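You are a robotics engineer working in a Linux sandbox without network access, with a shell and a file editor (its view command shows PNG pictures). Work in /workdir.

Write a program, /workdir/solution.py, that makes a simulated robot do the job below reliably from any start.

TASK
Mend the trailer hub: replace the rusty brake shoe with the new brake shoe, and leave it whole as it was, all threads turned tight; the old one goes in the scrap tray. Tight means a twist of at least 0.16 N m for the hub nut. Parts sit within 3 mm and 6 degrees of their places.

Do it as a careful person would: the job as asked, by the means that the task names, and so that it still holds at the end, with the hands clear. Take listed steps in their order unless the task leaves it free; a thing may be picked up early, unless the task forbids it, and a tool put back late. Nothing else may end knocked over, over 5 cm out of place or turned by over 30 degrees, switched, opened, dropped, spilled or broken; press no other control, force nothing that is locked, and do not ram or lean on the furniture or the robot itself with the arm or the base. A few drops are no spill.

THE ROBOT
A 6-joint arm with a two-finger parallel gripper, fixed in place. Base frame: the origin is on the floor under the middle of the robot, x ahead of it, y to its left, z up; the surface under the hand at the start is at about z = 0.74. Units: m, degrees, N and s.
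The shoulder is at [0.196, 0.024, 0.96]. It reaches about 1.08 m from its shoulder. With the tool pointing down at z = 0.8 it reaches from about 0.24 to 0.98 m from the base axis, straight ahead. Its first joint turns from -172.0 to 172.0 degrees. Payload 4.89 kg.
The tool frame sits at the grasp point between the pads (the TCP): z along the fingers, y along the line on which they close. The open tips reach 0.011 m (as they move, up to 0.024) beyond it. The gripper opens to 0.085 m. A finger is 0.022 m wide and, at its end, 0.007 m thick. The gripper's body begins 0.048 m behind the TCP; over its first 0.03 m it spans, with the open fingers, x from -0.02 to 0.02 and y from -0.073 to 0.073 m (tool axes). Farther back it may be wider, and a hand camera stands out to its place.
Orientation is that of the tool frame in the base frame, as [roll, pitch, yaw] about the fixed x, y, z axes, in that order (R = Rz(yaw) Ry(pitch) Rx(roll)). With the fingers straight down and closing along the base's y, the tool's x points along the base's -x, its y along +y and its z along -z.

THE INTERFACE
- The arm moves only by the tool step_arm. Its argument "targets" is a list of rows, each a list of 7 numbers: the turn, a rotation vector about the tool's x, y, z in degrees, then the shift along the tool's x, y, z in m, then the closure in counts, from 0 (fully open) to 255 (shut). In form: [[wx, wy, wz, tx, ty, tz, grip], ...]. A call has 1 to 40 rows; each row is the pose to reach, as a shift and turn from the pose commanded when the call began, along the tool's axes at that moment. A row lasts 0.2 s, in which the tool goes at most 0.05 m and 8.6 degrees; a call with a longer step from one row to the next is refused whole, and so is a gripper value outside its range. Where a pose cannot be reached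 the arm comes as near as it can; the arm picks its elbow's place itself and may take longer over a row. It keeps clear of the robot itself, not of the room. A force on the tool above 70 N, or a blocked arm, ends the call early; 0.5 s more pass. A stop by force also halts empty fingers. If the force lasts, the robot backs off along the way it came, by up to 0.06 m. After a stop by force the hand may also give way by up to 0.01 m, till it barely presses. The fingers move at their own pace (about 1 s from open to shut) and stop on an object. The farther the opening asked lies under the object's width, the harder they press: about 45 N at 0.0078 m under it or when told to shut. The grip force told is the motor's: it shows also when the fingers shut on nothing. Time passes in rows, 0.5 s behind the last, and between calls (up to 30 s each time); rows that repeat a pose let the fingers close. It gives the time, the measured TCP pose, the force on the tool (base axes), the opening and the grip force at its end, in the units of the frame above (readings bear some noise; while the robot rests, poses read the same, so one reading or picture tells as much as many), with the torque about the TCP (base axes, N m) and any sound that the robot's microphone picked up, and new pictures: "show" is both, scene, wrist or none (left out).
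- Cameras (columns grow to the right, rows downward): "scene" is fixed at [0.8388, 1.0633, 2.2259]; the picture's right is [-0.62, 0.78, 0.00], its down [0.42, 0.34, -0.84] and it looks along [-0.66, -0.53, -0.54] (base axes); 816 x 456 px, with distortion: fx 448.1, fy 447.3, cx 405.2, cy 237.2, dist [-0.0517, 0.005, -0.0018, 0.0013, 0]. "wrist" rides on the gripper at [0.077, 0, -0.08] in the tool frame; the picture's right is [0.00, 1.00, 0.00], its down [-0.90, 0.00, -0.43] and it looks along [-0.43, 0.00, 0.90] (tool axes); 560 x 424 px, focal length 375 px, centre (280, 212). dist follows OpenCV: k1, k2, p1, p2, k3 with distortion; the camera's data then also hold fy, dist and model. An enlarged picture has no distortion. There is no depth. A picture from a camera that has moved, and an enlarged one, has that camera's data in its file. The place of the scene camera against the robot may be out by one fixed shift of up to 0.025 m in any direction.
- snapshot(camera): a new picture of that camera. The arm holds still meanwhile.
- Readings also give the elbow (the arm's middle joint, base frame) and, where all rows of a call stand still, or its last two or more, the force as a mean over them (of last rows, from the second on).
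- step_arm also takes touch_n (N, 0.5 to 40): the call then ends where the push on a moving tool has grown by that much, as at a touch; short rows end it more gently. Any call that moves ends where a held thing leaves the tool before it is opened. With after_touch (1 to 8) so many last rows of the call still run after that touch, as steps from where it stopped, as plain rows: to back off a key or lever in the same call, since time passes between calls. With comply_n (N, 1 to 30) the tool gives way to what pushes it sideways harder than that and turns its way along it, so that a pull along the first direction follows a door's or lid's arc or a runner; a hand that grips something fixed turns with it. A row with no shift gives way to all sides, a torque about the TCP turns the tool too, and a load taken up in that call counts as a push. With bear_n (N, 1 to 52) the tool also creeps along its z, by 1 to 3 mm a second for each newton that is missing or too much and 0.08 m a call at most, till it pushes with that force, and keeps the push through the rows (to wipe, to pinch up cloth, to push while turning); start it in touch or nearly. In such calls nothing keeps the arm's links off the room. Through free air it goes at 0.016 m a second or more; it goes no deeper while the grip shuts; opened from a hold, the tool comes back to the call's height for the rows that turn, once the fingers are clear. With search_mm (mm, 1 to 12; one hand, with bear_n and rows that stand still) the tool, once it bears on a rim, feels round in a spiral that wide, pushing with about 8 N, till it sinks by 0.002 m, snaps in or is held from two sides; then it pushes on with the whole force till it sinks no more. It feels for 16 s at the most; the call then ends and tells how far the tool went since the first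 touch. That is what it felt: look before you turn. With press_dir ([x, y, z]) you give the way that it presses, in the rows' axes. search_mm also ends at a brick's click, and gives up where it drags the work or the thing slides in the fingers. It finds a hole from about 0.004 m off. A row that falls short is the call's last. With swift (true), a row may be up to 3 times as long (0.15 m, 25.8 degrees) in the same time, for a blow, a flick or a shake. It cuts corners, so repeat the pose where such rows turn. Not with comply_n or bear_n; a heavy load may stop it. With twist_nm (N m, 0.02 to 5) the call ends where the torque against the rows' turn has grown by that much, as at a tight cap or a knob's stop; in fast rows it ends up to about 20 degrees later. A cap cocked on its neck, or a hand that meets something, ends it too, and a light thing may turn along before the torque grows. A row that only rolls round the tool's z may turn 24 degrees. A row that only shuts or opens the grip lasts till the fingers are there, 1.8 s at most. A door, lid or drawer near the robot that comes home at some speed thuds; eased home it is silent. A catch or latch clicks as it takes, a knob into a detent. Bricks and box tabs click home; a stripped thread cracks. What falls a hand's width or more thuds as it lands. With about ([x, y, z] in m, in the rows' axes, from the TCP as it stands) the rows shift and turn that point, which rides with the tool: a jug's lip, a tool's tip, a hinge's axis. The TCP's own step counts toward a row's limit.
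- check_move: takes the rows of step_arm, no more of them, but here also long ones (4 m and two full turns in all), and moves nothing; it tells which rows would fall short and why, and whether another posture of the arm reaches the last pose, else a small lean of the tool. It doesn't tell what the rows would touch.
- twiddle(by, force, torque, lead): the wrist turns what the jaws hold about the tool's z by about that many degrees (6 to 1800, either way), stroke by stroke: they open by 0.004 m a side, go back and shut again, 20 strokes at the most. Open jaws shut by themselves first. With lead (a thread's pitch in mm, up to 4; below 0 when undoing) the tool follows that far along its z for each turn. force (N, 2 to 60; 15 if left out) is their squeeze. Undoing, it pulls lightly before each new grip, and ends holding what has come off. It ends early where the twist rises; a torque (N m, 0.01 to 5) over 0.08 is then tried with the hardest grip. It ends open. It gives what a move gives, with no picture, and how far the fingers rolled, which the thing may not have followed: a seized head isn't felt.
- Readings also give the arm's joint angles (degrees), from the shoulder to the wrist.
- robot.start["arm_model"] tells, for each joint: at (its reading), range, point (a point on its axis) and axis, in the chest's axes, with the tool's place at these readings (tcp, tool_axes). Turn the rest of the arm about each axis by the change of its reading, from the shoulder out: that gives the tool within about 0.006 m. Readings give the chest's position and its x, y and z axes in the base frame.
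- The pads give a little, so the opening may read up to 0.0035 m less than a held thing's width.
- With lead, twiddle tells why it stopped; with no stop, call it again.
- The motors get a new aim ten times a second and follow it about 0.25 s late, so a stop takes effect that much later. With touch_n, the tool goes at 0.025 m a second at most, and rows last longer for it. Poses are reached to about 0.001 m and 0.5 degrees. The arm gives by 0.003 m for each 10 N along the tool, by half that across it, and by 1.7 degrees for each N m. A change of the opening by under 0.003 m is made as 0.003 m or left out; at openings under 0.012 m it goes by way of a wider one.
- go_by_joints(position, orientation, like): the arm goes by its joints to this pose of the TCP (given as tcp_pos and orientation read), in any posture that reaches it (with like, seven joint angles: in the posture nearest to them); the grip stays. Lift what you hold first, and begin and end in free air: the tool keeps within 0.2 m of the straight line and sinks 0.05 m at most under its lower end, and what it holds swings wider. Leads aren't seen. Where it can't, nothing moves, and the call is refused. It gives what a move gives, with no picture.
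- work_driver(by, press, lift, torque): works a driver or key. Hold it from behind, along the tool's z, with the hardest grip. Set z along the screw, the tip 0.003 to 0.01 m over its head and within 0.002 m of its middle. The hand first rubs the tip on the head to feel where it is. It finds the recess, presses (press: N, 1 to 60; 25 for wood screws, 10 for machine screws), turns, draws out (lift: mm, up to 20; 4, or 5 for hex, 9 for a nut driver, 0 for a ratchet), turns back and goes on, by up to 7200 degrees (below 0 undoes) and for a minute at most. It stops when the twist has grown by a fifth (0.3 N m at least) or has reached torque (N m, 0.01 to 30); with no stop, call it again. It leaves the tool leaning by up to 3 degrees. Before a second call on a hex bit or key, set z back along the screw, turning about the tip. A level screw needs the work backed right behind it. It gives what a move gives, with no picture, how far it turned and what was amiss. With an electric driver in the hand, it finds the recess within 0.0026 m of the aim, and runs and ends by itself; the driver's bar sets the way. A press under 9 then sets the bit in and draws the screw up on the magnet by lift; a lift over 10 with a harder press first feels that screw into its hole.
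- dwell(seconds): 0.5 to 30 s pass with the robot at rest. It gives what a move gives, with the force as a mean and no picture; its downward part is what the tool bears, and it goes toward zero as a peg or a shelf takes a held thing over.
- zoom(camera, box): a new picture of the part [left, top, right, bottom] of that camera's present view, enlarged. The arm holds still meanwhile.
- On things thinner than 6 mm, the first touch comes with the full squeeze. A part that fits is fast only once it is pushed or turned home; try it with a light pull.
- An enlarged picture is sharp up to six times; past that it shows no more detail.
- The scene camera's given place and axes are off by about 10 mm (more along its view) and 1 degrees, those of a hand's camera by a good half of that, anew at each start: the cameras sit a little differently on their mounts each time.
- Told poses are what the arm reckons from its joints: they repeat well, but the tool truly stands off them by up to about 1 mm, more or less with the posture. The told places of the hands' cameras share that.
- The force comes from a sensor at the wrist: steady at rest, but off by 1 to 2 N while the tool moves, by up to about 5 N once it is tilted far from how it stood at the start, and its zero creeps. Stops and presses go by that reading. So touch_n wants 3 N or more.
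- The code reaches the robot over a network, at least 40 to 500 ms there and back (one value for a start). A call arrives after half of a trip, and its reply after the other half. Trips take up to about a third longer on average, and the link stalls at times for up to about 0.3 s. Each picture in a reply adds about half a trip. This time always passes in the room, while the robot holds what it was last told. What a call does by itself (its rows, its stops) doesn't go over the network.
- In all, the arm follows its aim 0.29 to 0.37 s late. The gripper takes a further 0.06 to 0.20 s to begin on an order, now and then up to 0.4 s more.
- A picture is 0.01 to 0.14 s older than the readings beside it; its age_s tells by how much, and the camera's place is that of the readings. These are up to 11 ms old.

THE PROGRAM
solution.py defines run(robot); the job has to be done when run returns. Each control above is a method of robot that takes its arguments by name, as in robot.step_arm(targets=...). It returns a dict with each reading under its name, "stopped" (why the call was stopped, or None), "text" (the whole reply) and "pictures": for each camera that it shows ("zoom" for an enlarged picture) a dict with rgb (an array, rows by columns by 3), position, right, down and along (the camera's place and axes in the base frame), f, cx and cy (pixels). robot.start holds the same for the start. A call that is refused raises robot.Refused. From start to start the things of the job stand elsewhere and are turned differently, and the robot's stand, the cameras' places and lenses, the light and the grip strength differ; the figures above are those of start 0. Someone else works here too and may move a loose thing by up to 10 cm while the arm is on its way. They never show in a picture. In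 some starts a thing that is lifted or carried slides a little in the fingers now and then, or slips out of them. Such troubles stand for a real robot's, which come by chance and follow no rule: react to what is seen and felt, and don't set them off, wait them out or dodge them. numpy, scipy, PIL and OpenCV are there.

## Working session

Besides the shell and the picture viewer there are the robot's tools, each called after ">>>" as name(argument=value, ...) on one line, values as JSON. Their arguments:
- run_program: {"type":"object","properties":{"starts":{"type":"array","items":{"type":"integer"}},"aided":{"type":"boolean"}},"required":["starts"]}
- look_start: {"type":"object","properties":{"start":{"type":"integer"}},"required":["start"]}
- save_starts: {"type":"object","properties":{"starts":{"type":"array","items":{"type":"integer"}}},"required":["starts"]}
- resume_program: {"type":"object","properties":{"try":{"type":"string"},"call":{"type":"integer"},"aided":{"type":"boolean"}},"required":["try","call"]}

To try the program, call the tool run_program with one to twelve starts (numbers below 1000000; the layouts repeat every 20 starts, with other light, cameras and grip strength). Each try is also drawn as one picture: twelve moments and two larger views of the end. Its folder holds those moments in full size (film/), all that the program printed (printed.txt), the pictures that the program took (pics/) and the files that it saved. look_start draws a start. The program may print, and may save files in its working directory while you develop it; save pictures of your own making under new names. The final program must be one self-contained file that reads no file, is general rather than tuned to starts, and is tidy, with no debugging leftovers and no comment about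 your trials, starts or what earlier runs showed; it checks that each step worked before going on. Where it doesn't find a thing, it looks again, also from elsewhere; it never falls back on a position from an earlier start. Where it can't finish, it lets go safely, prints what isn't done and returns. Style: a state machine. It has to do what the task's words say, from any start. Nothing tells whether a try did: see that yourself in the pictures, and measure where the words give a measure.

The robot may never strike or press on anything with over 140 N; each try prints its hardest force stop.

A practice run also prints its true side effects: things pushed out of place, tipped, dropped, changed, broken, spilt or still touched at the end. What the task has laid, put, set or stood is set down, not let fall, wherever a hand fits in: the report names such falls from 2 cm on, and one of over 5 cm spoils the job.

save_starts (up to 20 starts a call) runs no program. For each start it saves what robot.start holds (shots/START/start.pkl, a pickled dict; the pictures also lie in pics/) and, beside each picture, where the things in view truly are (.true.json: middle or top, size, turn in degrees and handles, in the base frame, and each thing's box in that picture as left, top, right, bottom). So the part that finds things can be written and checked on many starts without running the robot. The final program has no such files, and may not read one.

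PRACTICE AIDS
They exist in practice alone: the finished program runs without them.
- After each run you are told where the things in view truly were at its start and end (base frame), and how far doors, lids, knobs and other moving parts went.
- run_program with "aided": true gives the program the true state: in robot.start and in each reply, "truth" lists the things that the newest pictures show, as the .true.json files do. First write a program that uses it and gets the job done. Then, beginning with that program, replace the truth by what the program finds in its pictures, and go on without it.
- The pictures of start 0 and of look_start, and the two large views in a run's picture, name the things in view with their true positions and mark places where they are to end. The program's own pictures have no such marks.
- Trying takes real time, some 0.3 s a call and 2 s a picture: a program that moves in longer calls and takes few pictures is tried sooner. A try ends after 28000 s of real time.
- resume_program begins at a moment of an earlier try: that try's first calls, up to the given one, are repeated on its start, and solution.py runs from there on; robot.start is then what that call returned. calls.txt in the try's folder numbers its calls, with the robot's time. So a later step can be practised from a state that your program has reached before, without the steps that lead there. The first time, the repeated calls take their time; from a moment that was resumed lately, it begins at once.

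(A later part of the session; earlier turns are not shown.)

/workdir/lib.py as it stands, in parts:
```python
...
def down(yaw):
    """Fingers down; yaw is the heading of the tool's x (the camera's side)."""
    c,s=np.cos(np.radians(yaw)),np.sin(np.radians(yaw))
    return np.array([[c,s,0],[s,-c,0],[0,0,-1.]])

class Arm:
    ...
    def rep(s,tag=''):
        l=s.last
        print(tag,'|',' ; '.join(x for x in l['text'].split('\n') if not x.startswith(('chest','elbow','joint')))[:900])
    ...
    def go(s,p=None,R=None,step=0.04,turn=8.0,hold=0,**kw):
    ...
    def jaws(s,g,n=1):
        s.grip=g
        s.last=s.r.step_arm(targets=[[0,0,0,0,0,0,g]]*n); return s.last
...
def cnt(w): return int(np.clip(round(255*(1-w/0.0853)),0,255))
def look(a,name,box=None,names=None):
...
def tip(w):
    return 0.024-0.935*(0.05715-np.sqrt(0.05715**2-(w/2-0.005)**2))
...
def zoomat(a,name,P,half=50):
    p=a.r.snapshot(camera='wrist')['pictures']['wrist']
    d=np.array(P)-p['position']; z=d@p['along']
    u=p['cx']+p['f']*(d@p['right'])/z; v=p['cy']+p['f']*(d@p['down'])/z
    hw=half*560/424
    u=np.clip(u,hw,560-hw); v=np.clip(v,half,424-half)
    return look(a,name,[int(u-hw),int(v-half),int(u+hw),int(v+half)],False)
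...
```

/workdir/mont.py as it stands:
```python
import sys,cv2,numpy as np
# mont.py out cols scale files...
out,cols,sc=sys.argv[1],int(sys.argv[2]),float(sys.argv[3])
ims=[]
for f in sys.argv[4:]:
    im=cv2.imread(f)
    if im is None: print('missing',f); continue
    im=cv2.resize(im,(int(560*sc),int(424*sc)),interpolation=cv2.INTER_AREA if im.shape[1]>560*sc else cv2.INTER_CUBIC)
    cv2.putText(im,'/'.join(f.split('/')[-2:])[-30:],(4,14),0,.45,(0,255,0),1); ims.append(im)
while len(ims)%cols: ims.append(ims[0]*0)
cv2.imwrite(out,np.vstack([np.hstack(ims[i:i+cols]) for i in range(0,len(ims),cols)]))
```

View /workdir/m.png

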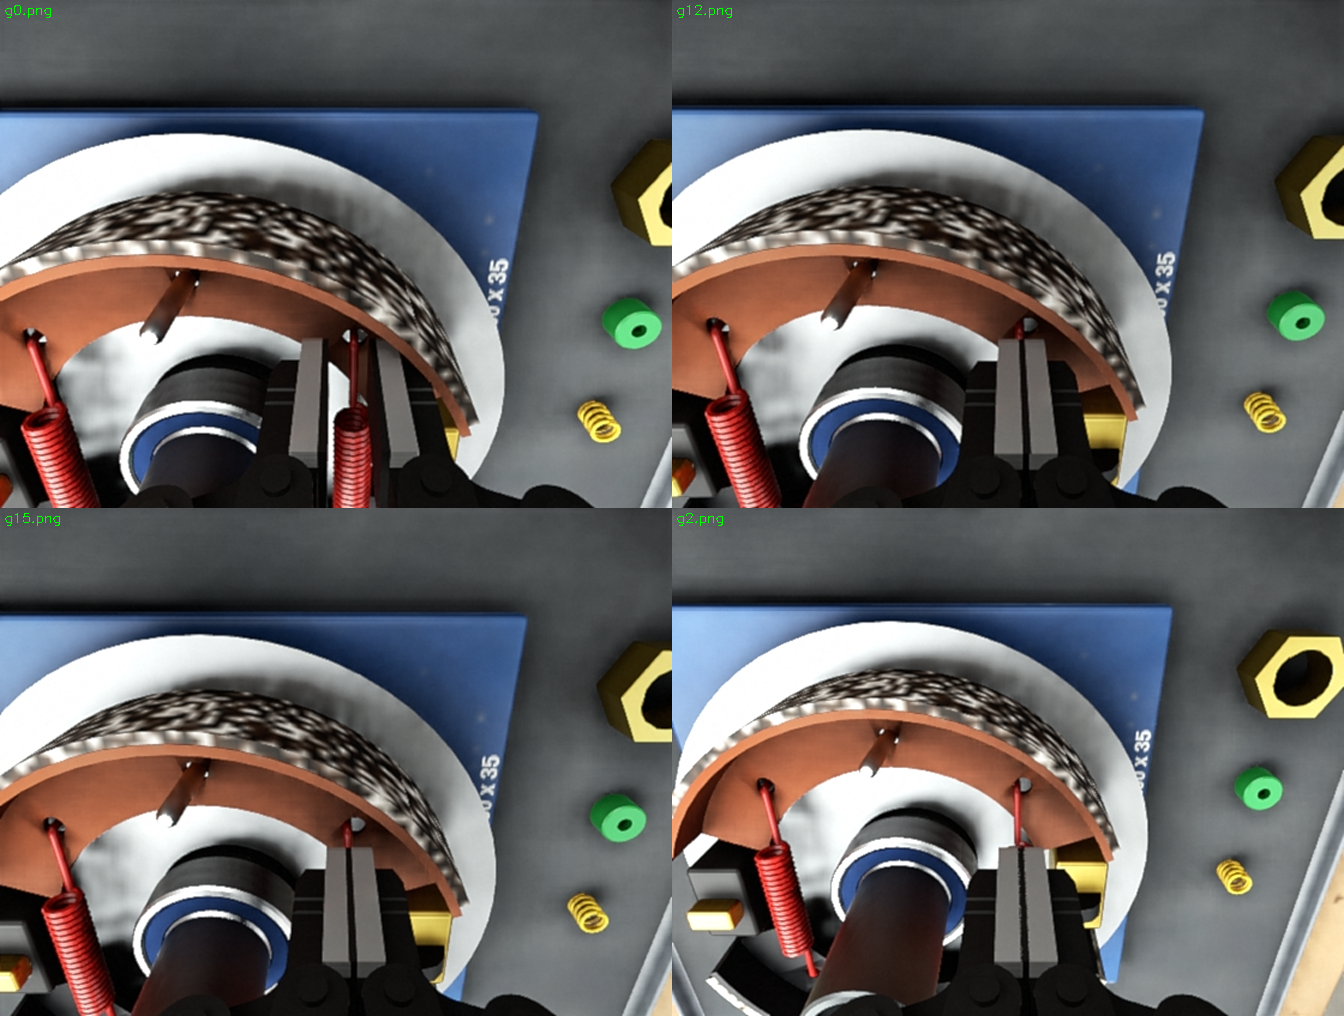

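```bash
cd /workdir; cat > e1.py <<'E'
def run(robot):
    a=Arm(robot); a.grip=cnt(.03)
    H=np.array([.27,-.67,0])
    for sg,xy in ((1,[.12,-.60]),(-1,[.47,-.705])):
        a.go(H+[0,sg*.041,.95],down(90))
        if sg<0: a.go(R=down(180)); a.go(R=down(-100));a.go(R=down(-90))
        a.jaws(cnt(.056))
        T=H+[0,sg*.041,.7965+tip(.045)]
        a.go(T+[0,0,.09]); a.go(T,step=.01,touch_n=3); a.rep('down'); print('   left',(a.p-T))
        look(a,f'g{sg+1}0',names=False)
        a.jaws(cnt(.040)); a.rep('grip')
        for k in range(3):
            a.go(a.p+[0,0,.002],hold=2); a.rep('pull')
        a.go(a.p+[0,0,.02],step=.005)
        look(a,f'g{sg+1}1',names=['return'])
        if sg>0:
            a.go(a.p+[0,0,.04]); a.go([.38,-.52,a.p[2]]); xy=[.385,-.52]
        else:
            a.go(a.p+[0,0,.1]); a.go(R=down(180));a.go([*xy,.92],down(90))
        a.go([*xy,.79]); a.go([*xy,.77],touch_n=3)
        look(a,f'g{sg+1}2',names=['return'])
        a.jaws(cnt(.056)); a.go(a.p+[0,0,.06]); 
        look(a,f'g{sg+1}3',names=['return'])
        zoomat(a,f'g{sg+1}4',[*xy,.75],100)
        a.go([*xy,.93])
    a.go(H+[0,0,.95]); look(a,'g9',names=False)
E
cat lib.py e1.py > solution.py
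```

```text
(no output)
```

>>> resume_program(try="runs/013_start0", call=164, aided=true)

```text
start 0: the program ran to its end; ended at 400 s after 50 calls; force stops 0; side effects: none; picture: runs/016_start0/film.png
truly, at the start (base frame, m): brake shoe middle [0.447, -0.616, 0.761], turned 171.0 degrees; brake drum middle [0.27, -0.67, 0.815], turned -180.0 degrees; dust cap middle [0.27, -0.67, 0.87], turned -180.0 degrees; shoe scrap top [0.605, -0.595, 0.749], turned 180.0 degrees; stub axle stand middle [0.27, -0.67, 0.816], turned 180.0 degrees; brake pan middle [0.27, -0.65, 0.746], turned 180.0 degrees
truly, at the end (base frame, m): brake shoe middle [0.318, -0.67, 0.791], turned 0.0 degrees; steady spring middle [0.33, -0.67, 0.799], turned -180.0 degrees; return spring middle [0.386, -0.505, 0.752], turned 180.0 degrees; brake shoe middle [0.447, -0.616, 0.761], turned 171.0 degrees; return spring middle [0.47, -0.719, 0.752], turned 0.0 degrees; large bearing middle [0.27, -0.67, 0.79], turned -180.0 degrees; spacer tube middle [0.27, -0.67, 0.823], turned -180.0 degrees; brake drum middle [0.05, -0.721, 0.783], turned 180.0 degrees; small bearing middle [0.563, -0.764, 0.752], turned 179.0 degrees; thrust washer middle [0.451, -0.759, 0.748], turned -180.0 degrees; steady cap middle [0.33, -0.67, 0.812], turned -180.0 degrees; hub nut middle [0.2, -0.526, 0.753], turned 180.0 degrees; dust cap middle [0.1, -0.54, 0.769], turned -180.0 degrees; rusty brake shoe middle [0.222, -0.67, 0.791], turned -180.0 degrees; shoe scrap top [0.605, -0.595, 0.749], turned -180.0 degrees; stub axle stand middle [0.27, -0.67, 0.816], turned -180.0 degrees
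ng', 'centre': [0.386, -0.505, 0.752], 'size': [0.089, 0.011, 0.021], 'yaw': 180.0, 'tilt': 112, 'foot_top_z': [0.743, 0.761]}
down | t: 374.9 ; tcp_pos: [0.2704, -0.7114, 0.8184] ; orientation: [-180.0, 0.2, -90.0] ; force: [0.1, 0.5, 0.1] ; wrist_torque: [-0.08, 0.01, 0.03] ; grip_width: 0.0559 ; gripper_force: 0.2
   left [0. 0. 0.]
grip | t: 376.4 ; tcp_pos: [0.2704, -0.7113, 0.8184] ; orientation: [-180.0, 0.2, -90.0] ; force: [0.3, 0.6, 0.2] ; mean force: [0.26, 0.52, 0.07] ; wrist_torque: [-0.1, 0.04, 0.02] ; grip_width: 0.0459 ; gripper_force: 25.9
pull | t: 377.8 ; tcp_pos: [0.2704, -0.7114, 0.8202] ; orientation: [-180.0, 0.2, -90.0] ; force: [0.2, 0.7, -0.1] ; mean force: [0.15, 0.62, -0.22] ; wrist_torque: [-0.12, 0.02, 0.01] ; grip_width: 0.0459 ; gripper_force: 26.1
pull | t: 379.1 ; tcp_pos: [0.2704, -0.7112, 0.8221] ; orientation: [-180.0, 0.2, -90.0] ; force: [0.0, 0.3, -0.1] ; mean force: [0.03, 0.08, -0.04] ; wrist_torque: [-0.05, -0.01, 0.01] ; grip_width: 0.0459 ; gripper_force: 25.7
pull | t: 380.5 ; tcp_pos: [0.2704, -0.7113, 0.8241] ; orientation: [-180.0, 0.2, -90.0] ; force: [-0.2, 0.7, -0.3] ; mean force: [-0.13, 0.67, -0.53] ; wrist_torque: [-0.11, -0.03, 0.01] ; grip_width: 0.0459 ; gripper_force: 25.7
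   T {'name': 'return spring', 'centre': [0.386, -0.505, 0.752], 'size': [0.089, 0.011, 0.021], 'yaw': 180.0, 'tilt': 112, 'foot_top_z': [0.743, 0.761]}
   T {'name': 'return spring', 'centre': [0.27, -0.711, 0.82], 'size': [0.089, 0.011, 0.021], 'yaw': -180.0, 'tilt': 0, 'foot_top_z': [0.809, 0.83]}
STOP | t: 393.0 ; tcp_pos: [0.4703, -0.7051, 0.7798] ; orientation: [-179.9, 0.1, 90.2] ; force: [0.4, 0.8, 0.1] ; wrist_torque: [-0.14, 0.06, 0.02] ; grip_width: 0.0459 ; gripper_force: 25.0 ; stopped in row 1: the force on the tool changed by as much as was asked; the commanded pose now lies on the row's line, as far along as the tool got
   T {'name': 'return spring', 'centre': [0.386, -0.505, 0.752], 'size': [0.089, 0.011, 0.021], 'yaw': 180.0, 'tilt': 112, 'foot_top_z': [0.743, 0.761]}
   T {'name': 'return spring', 'centre': [0.47, -0.705, 0.756], 'size': [0.089, 0.011, 0.021], 'yaw': 0.0, 'tilt': 2, 'foot_top_z': [0.745, 0.766]}
   T {'name': 'return spring', 'centre': [0.386, -0.505, 0.752], 'size': [0.089, 0.011, 0.021], 'yaw': 180.0, 'tilt': 112, 'foot_top_z': [0.743, 0.761]}
   T {'name': 'return spring', 'centre': [0.47, -0.719, 0.752], 'size': [0.089, 0.011, 0.021], 'yaw': 0.0, 'tilt': 112, 'foot_top_z': [0.743, 0.761]}
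```

```bash
cd /workdir/runs/016_start0; cut -c1-250 printed.txt; python3 ../../mont.py ../../m.png 3 1 g20.png g21.png g24.png g00.png g01.png g04.png; tail -1 calls.txt
```

```text
down | t: 340.8 ; tcp_pos: [0.2702, -0.6298, 0.818] ; orientation: [180.0, 0.1, 89.8] ; force: [-0.3, -0.2, -0.7] ; wrist_torque: [0.03, -0.05, 0.02] ; grip_width: 0.0559 ; gripper_force: 0.0
   left [0. 0. 0.]
grip | t: 343.1 ; tcp_pos: [0.2702, -0.6298, 0.8181] ; orientation: [180.0, 0.1, 89.8] ; force: [-0.5, -0.1, -0.5] ; mean force: [-0.23, -0.17, -0.43] ; wrist_torque: [0.01, -0.07, 0.02] ; grip_width: 0.0459 ; gripper_force: 25.7
pull | t: 344.6 ; tcp_pos: [0.2701, -0.6298, 0.8203] ; orientation: [180.0, 0.2, 89.8] ; force: [1.0, -0.3, 0.0] ; mean force: [0.7, -0.17, -0.05] ; wrist_torque: [0.04, 0.14, 0.02] ; grip_width: 0.0459 ; gripper_force: 25.6
pull | t: 345.9 ; tcp_pos: [0.2702, -0.6297, 0.8222] ; orientation: [180.0, 0.2, 89.8] ; force: [0.7, 0.3, -0.9] ; mean force: [0.56, 0.13, -0.71] ; wrist_torque: [-0.04, 0.09, 0.01] ; grip_width: 0.0459 ; gripper_force: 26.2
pull | t: 347.4 ; tcp_pos: [0.2703, -0.6298, 0.8241] ; orientation: [180.0, 0.1, 89.8] ; force: [0.3, 0.7, -0.3] ; mean force: [0.31, 0.48, -0.36] ; wrist_torque: [-0.1, 0.05, 0.01] ; grip_width: 0.0459 ; gripper_force: 26.1
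   T {'name': 'return spring', 'centre': [0.27, -0.628, 0.82], 'size': [0.089, 0.011, 0.021], 'yaw': 180.0, 'tilt': 0, 'foot_top_z': [0.809, 0.83]}
   T {'name': 'return spring', 'centre': [0.27, -0.711, 0.794], 'size': [0.089, 0.011, 0.021], 'yaw': -180.0, 'tilt': 0, 'foot_top_z': [0.783, 0.804]}
STOP | t: 354.7 ; tcp_pos: [0.3856, -0.521, 0.7797] ; orientation: [180.0, 0.2, 89.8] ; force: [1.1, 0.2, -0.4] ; wrist_torque: [-0.05, 0.15, 0.02] ; grip_width: 0.0459 ; gripper_force: 26.5 ; stopped in row 1: the force on the tool changed by as muc
   T {'name': 'return spring', 'centre': [0.385, -0.52, 0.756], 'size': [0.089, 0.011, 0.021], 'yaw': 180.0, 'tilt': 2, 'foot_top_z': [0.745, 0.766]}
   T {'name': 'return spring', 'centre': [0.386, -0.505, 0.752], 'size': [0.089, 0.011, 0.021], 'yaw': 180.0, 'tilt': 112, 'foot_top_z': [0.743, 0.761]}
down | t: 374.9 ; tcp_pos: [0.2704, -0.7114, 0.8184] ; orientation: [-180.0, 0.2, -90.0] ; force: [0.1, 0.5, 0.1] ; wrist_torque: [-0.08, 0.01, 0.03] ; grip_width: 0.0559 ; gripper_force: 0.2
   left [0. 0. 0.]
grip | t: 376.4 ; tcp_pos: [0.2704, -0.7113, 0.8184] ; orientation: [-180.0, 0.2, -90.0] ; force: [0.3, 0.6, 0.2] ; mean force: [0.26, 0.52, 0.07] ; wrist_torque: [-0.1, 0.04, 0.02] ; grip_width: 0.0459 ; gripper_force: 25.9
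pull | t: 377.8 ; tcp_pos: [0.2704, -0.7114, 0.8202] ; orientation: [-180.0, 0.2, -90.0] ; force: [0.2, 0.7, -0.1] ; mean force: [0.15, 0.62, -0.22] ; wrist_torque: [-0.12, 0.02, 0.01] ; grip_width: 0.0459 ; gripper_force: 26.1
pull | t: 379.1 ; tcp_pos: [0.2704, -0.7112, 0.8221] ; orientation: [-180.0, 0.2, -90.0] ; force: [0.0, 0.3, -0.1] ; mean force: [0.03, 0.08, -0.04] ; wrist_torque: [-0.05, -0.01, 0.01] ; grip_width: 0.0459 ; gripper_force: 25.7
pull | t: 380.5 ; tcp_pos: [0.2704, -0.7113, 0.8241] ; orientation: [-180.0, 0.2, -90.0] ; force: [-0.2, 0.7, -0.3] ; mean force: [-0.13, 0.67, -0.53] ; wrist_torque: [-0.11, -0.03, 0.01] ; grip_width: 0.0459 ; gripper_force: 25.7
   T {'name': 'return spring', 'centre': [0.386, -0.505, 0.752], 'size': [0.089, 0.011, 0.021], 'yaw': 180.0, 'tilt': 112, 'foot_top_z': [0.743, 0.761]}
   T {'name': 'return spring', 'centre': [0.27, -0.711, 0.82], 'size': [0.089, 0.011, 0.021], 'yaw': -180.0, 'tilt': 0, 'foot_top_z': [0.809, 0.83]}
STOP | t: 393.0 ; tcp_pos: [0.4703, -0.7051, 0.7798] ; orientation: [-179.9, 0.1, 90.2] ; force: [0.4, 0.8, 0.1] ; wrist_torque: [-0.14, 0.06, 0.02] ; grip_width: 0.0459 ; gripper_force: 25.0 ; stopped in row 1: the force on the tool changed by as mu
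   T {'name': 'return spring', 'centre': [0.386, -0.505, 0.752], 'size': [0.089, 0.011, 0.021], 'yaw': 180.0, 'tilt': 112, 'foot_top_z': [0.743, 0.761]}
   T {'name': 'return spring', 'centre': [0.47, -0.705, 0.756], 'size': [0.089, 0.011, 0.021], 'yaw': 0.0, 'tilt': 2, 'foot_top_z': [0.745, 0.766]}
   T {'name': 'return spring', 'centre': [0.386, -0.505, 0.752], 'size': [0.089, 0.011, 0.021], 'yaw': 180.0, 'tilt': 112, 'foot_top_z': [0.743, 0.761]}
   T {'name': 'return spring', 'centre': [0.47, -0.719, 0.752], 'size': [0.089, 0.011, 0.021], 'yaw': 0.0, 'tilt': 112, 'foot_top_z': [0.743, 0.761]}
214 399.5 s snapshot
```

View /workdir/m.png

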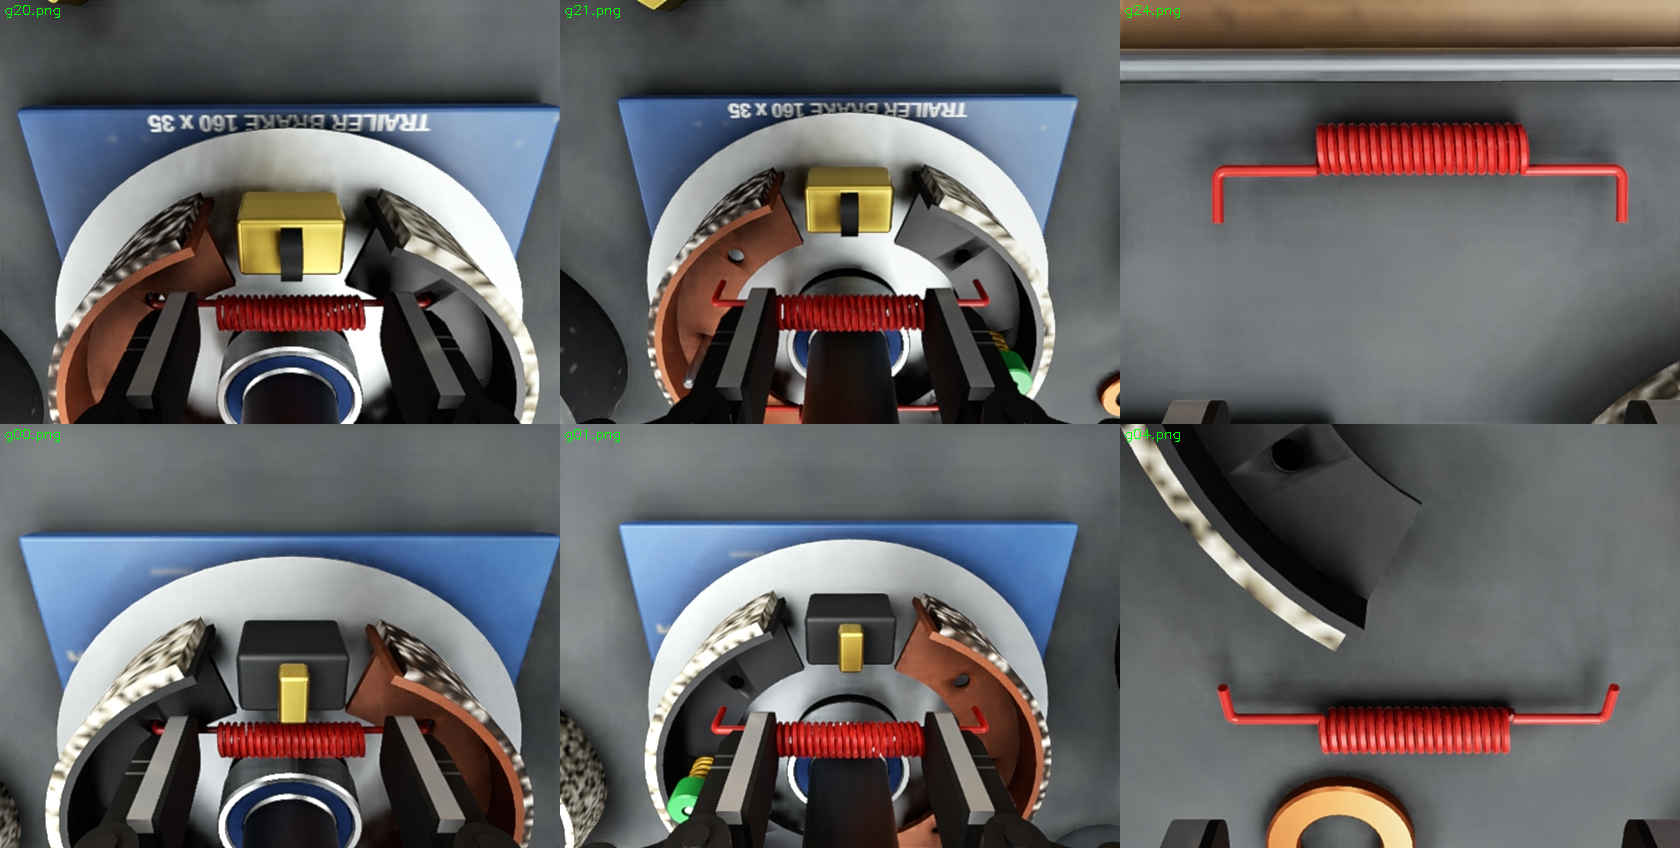

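```bash
cd /workdir; cat >> lib.py <<'E'
def fine(a,p,R=None,tol=.0003,n=4):
    """Goes to p and takes out the error of the reading."""
    p=np.array(p,float); a.go(p,R)
    for k in range(n):
        e=p-np.array(a.last['tcp_pos'])
        if np.linalg.norm(e[:2])<tol: break
        a.go(a.p+e*[1,1,0])
    return e
def pol(r,deg): return np.array([r*np.cos(np.radians(deg)),r*np.sin(np.radians(deg)),0])
E
cat > e1.py <<'E'
def run(robot):
    a=Arm(robot); a.grip=cnt(.056)
    H=np.array([.27,-.67,0])
    G=H+pol(.0745,200)
    a.go(G+[0,0,.93],down(110)); a.jaws(cnt(.016))
    T=G+[0,0,.7955+.024]
    print(fine(a,T+[0,0,.03])); a.go(a.p-[0,0,.03],step=.01,touch_n=3); a.rep('down')
    look(a,'h0',names=False)
    a.jaws(255); a.rep('grip')
    for k in range(3):
        a.go(a.p+[0,0,.002],hold=2); a.rep('pull')
    a.go(a.p+[0,0,.03],step=.005)
    look(a,'h1',names=['rusty'])
    a.go([*G[:2],.95]); a.go([.605-.025,-.595-.025,.95],step=.03); a.go([*a.p[:2],.805]); a.go([*a.p[:2],.78],touch_n=4)
    a.jaws(cnt(.02)); a.go([*a.p[:2],.90]); look(a,'h2',names=['rusty'])
    # new shoe: bounding box middle is 0.0485 from the arc's centre
    yaw=171; C=np.array([.447,-.616,0])-pol(.0485,yaw)
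    G2=C+pol(.0745,yaw+20)
    a.go(G2+[0,0,.90],down(yaw-70)); a.jaws(cnt(.02))
    print(fine(a,G2+[0,0,.82])); a.go(a.p-[0,0,.0305],step=.01,touch_n=3); a.rep('down')
    a.jaws(255); a.rep('grip')
    a.go([*G2[:2],.95]); look(a,'h3',names=['brake shoe'])
    a.go(G+[0,0,.95],down(110),step=.03); print(fine(a,G+[0,0,.855]));look(a,'h4',names=['brake shoe'])
    a.go(a.p-[0,0,.042],step=.01,touch_n=4); a.rep('ins'); look(a,'h5',names=['brake shoe'])
E
cat lib.py e1.py > solution.py
```

```text
(no output)
```

>>> resume_program(try="runs/016_start0", call=214, aided=true)

```text
start 0: the program ran to its end; ended at 452 s after 42 calls; force stops 0; side effects: brake shoe b is still touched; picture: runs/017_start0/film.png
truly, at the start (base frame, m): brake shoe middle [0.447, -0.616, 0.761], turned 171.0 degrees; brake drum middle [0.27, -0.67, 0.815], turned -180.0 degrees; dust cap middle [0.27, -0.67, 0.87], turned -180.0 degrees; shoe scrap top [0.605, -0.595, 0.749], turned 180.0 degrees; stub axle stand middle [0.27, -0.67, 0.816], turned 180.0 degrees; brake pan middle [0.27, -0.65, 0.746], turned 180.0 degrees
truly, at the end (base frame, m): brake shoe middle [0.318, -0.67, 0.791], turned 0.0 degrees; return spring middle [0.386, -0.505, 0.752], turned 180.0 degrees; brake shoe middle [0.222, -0.67, 0.792], turned 180.0 degrees; return spring middle [0.47, -0.719, 0.752], turned 0.0 degrees; large bearing middle [0.27, -0.67, 0.79], turned -180.0 degrees; spacer tube middle [0.27, -0.67, 0.823], turned -180.0 degrees; brake drum middle [0.05, -0.721, 0.783], turned 180.0 degrees; small bearing middle [0.563, -0.764, 0.752], turned 179.0 degrees; thrust washer middle [0.451, -0.759, 0.748], turned -180.0 degrees; hub nut middle [0.2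, -0.526, 0.753], turned 180.0 degrees; dust cap middle [0.1, -0.54, 0.769], turned -180.0 degrees; rusty brake shoe middle [0.603, -0.595, 0.765], turned -180.0 degrees; shoe scrap top [0.605, -0.595, 0.749], turned -180.0 degrees; stub axle stand middle [0.27, -0.67, 0.816], turned -180.0 degrees; brake pan middle [0.27, -0.65, 0.746], turned -180.0 degrees; brake leaflet middle [0.336, -0.993, 0.873], turned -177.0 degrees
234  0.0002    ]
down | t: 438.0 ; tcp_pos: [0.4219, -0.6374, 0.7895] ; orientation: [179.9, -0.1, 101.4] ; force: [0.5, 0.5, -0.4] ; wrist_torque: [-0.08, 0.08, 0.02] ; grip_width: 0.02 ; gripper_force: 0.0
grip | t: 439.5 ; tcp_pos: [0.4218, -0.6374, 0.7895] ; orientation: [179.9, -0.1, 101.4] ; force: [0.2, 0.4, -0.2] ; mean force: [0.26, 0.22, -0.24] ; wrist_torque: [-0.13, 0.14, 0.03] ; grip_width: 0.0067 ; gripper_force: 45.0
   T {'name': 'brake shoe', 'centre': [0.318, -0.67, 0.791], 'size': [0.061, 0.148, 0.033], 'yaw': 0.0, 'tilt': 0, 'foot_top_z': [0.775, 0.808]}
   T {'name': 'brake shoe', 'centre': [0.448, -0.617, 0.922], 'size': [0.061, 0.148, 0.033], 'yaw': 171.0, 'tilt': 0, 'foot_top_z': [0.905, 0.938]}
   T {'name': 'rusty brake shoe', 'centre': [0.603, -0.595, 0.765], 'size': [0.061, 0.148, 0.033], 'yaw': -180.0, 'tilt': 0, 'foot_top_z': [0.749, 0.782]}
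[ 0.0002929  0.0001195 -0.0003   ]
   T {'name': 'brake shoe', 'centre': [0.318, -0.67, 0.791], 'size': [0.061, 0.148, 0.033], 'yaw': 0.0, 'tilt': 0, 'foot_top_z': [0.775, 0.808]}
   T {'name': 'brake shoe', 'centre': [0.223, -0.67, 0.827], 'size': [0.061, 0.148, 0.033], 'yaw': -180.0, 'tilt': 0, 'foot_top_z': [0.81, 0.844]}
   T {'name': 'rusty brake shoe', 'centre': [0.603, -0.595, 0.765], 'size': [0.061, 0.148, 0.033], 'yaw': -180.0, 'tilt': 0, 'foot_top_z': [0.749, 0.782]}
STOP | t: 451.6 ; tcp_pos: [0.1997, -0.695, 0.8195] ; orientation: [179.9, -0.1, 110.0] ; force: [0.6, 0.3, -2.2] ; wrist_torque: [-0.11, 0.11, 0.02] ; grip_width: 0.0067 ; gripper_force: 44.6 ; stopped in row 5: the force on the tool changed by as much as was asked; the commanded pose now lies on the row's line, as far along as the tool got
ins | t: 451.6 ; tcp_pos: [0.1997, -0.695, 0.8195] ; orientation: [179.9, -0.1, 110.0] ; force: [0.6, 0.3, -2.2] ; wrist_torque: [-0.11, 0.11, 0.02] ; grip_width: 0.0067 ; gripper_force: 44.6 ; stopped in row 5: the force on the tool changed by as much as was asked; the commanded pose now lies on the row's line, as far along as the tool got
   T {'name': 'brake shoe', 'centre': [0.318, -0.67, 0.791], 'size': [0.061, 0.148, 0.033], 'yaw': 0.0, 'tilt': 0, 'foot_top_z': [0.775, 0.808]}
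   T {'name': 'brake shoe', 'centre': [0.222, -0.67, 0.792], 'size': [0.061, 0.148, 0.033], 'yaw': 180.0, 'tilt': 0, 'foot_top_z': [0.775, 0.808]}
   T {'name': 'rusty brake shoe', 'centre': [0.603, -0.595, 0.765], 'size': [0.061, 0.148, 0.033], 'yaw': -180.0, 'tilt': 0, 'foot_top_z': [0.749, 0.782]}
```

```bash
cd /workdir/runs/017_start0; cut -c1-230 printed.txt; python3 ../../mont.py ../../m.png 3 1 h?.png; tail -1 calls.txt
```

```text
[-7.10024855e-06  4.19499322e-04  5.00000000e-04]
down | t: 409.6 ; tcp_pos: [0.2001, -0.6947, 0.8194] ; orientation: [179.9, 0.0, 109.7] ; force: [0.6, -0.2, -0.4] ; wrist_torque: [0.02, 0.08, 0.02] ; grip_width: 0.0159 ; gripper_force: 0.2
grip | t: 411.3 ; tcp_pos: [0.2001, -0.6946, 0.8193] ; orientation: [179.9, 0.0, 109.8] ; force: [0.6, 0.9, 0.0] ; mean force: [0.81, 0.15, -0.28] ; wrist_torque: [-0.04, 0.16, 0.05] ; grip_width: 0.0067 ; gripper_force: 45.0
pull | t: 412.7 ; tcp_pos: [0.2004, -0.6945, 0.8208] ; orientation: [179.9, 0.1, 109.7] ; force: [0.6, 0.1, -2.0] ; mean force: [0.75, 0.2, -2.0] ; wrist_torque: [-0.06, 0.13, 0.02] ; grip_width: 0.0067 ; gripper_force: 44.9
pull | t: 414.0 ; tcp_pos: [0.2002, -0.6945, 0.8224] ; orientation: [179.9, 0.1, 109.8] ; force: [0.5, -0.3, -2.4] ; mean force: [0.36, -0.39, -2.4] ; wrist_torque: [-0.02, 0.09, 0.01] ; grip_width: 0.0067 ; gripper_force: 44.8
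pull | t: 415.4 ; tcp_pos: [0.2002, -0.6945, 0.8248] ; orientation: [179.9, 0.1, 109.7] ; force: [0.0, -0.2, -2.0] ; mean force: [-0.05, -0.22, -2.12] ; wrist_torque: [-0.01, 0.03, 0.02] ; grip_width: 0.0067 ; gripper_force: 44.0
   T {'name': 'rusty brake shoe', 'centre': [0.223, -0.67, 0.828], 'size': [0.061, 0.148, 0.033], 'yaw': -180.0, 'tilt': 0, 'foot_top_z': [0.811, 0.844]}
STOP | t: 425.5 ; tcp_pos: [0.5804, -0.6201, 0.7935] ; orientation: [179.9, 0.1, 109.7] ; force: [0.0, 0.0, -2.1] ; wrist_torque: [-0.06, 0.01, 0.02] ; grip_width: 0.0067 ; gripper_force: 45.0 ; stopped in row 1: the force on the 
   T {'name': 'rusty brake shoe', 'centre': [0.603, -0.595, 0.765], 'size': [0.061, 0.148, 0.033], 'yaw': -180.0, 'tilt': 0, 'foot_top_z': [0.749, 0.782]}
[ 0.00057166 -0.00020234  0.0002    ]
down | t: 438.0 ; tcp_pos: [0.4219, -0.6374, 0.7895] ; orientation: [179.9, -0.1, 101.4] ; force: [0.5, 0.5, -0.4] ; wrist_torque: [-0.08, 0.08, 0.02] ; grip_width: 0.02 ; gripper_force: 0.0
grip | t: 439.5 ; tcp_pos: [0.4218, -0.6374, 0.7895] ; orientation: [179.9, -0.1, 101.4] ; force: [0.2, 0.4, -0.2] ; mean force: [0.26, 0.22, -0.24] ; wrist_torque: [-0.13, 0.14, 0.03] ; grip_width: 0.0067 ; gripper_force: 45.0
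   T {'name': 'brake shoe', 'centre': [0.318, -0.67, 0.791], 'size': [0.061, 0.148, 0.033], 'yaw': 0.0, 'tilt': 0, 'foot_top_z': [0.775, 0.808]}
   T {'name': 'brake shoe', 'centre': [0.448, -0.617, 0.922], 'size': [0.061, 0.148, 0.033], 'yaw': 171.0, 'tilt': 0, 'foot_top_z': [0.905, 0.938]}
   T {'name': 'rusty brake shoe', 'centre': [0.603, -0.595, 0.765], 'size': [0.061, 0.148, 0.033], 'yaw': -180.0, 'tilt': 0, 'foot_top_z': [0.749, 0.782]}
[ 0.0002929  0.0001195 -0.0003   ]
   T {'name': 'brake shoe', 'centre': [0.318, -0.67, 0.791], 'size': [0.061, 0.148, 0.033], 'yaw': 0.0, 'tilt': 0, 'foot_top_z': [0.775, 0.808]}
   T {'name': 'brake shoe', 'centre': [0.223, -0.67, 0.827], 'size': [0.061, 0.148, 0.033], 'yaw': -180.0, 'tilt': 0, 'foot_top_z': [0.81, 0.844]}
   T {'name': 'rusty brake shoe', 'centre': [0.603, -0.595, 0.765], 'size': [0.061, 0.148, 0.033], 'yaw': -180.0, 'tilt': 0, 'foot_top_z': [0.749, 0.782]}
STOP | t: 451.6 ; tcp_pos: [0.1997, -0.695, 0.8195] ; orientation: [179.9, -0.1, 110.0] ; force: [0.6, 0.3, -2.2] ; wrist_torque: [-0.11, 0.11, 0.02] ; grip_width: 0.0067 ; gripper_force: 44.6 ; stopped in row 5: the force on the 
ins | t: 451.6 ; tcp_pos: [0.1997, -0.695, 0.8195] ; orientation: [179.9, -0.1, 110.0] ; force: [0.6, 0.3, -2.2] ; wrist_torque: [-0.11, 0.11, 0.02] ; grip_width: 0.0067 ; gripper_force: 44.6 ; stopped in row 5: the force on the t
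   T {'name': 'brake shoe', 'centre': [0.318, -0.67, 0.791], 'size': [0.061, 0.148, 0.033], 'yaw': 0.0, 'tilt': 0, 'foot_top_z': [0.775, 0.808]}
   T {'name': 'brake shoe', 'centre': [0.222, -0.67, 0.792], 'size': [0.061, 0.148, 0.033], 'yaw': 180.0, 'tilt': 0, 'foot_top_z': [0.775, 0.808]}
   T {'name': 'rusty brake shoe', 'centre': [0.603, -0.595, 0.765], 'size': [0.061, 0.148, 0.033], 'yaw': -180.0, 'tilt': 0, 'foot_top_z': [0.749, 0.782]}
256 451.7 s snapshot
```

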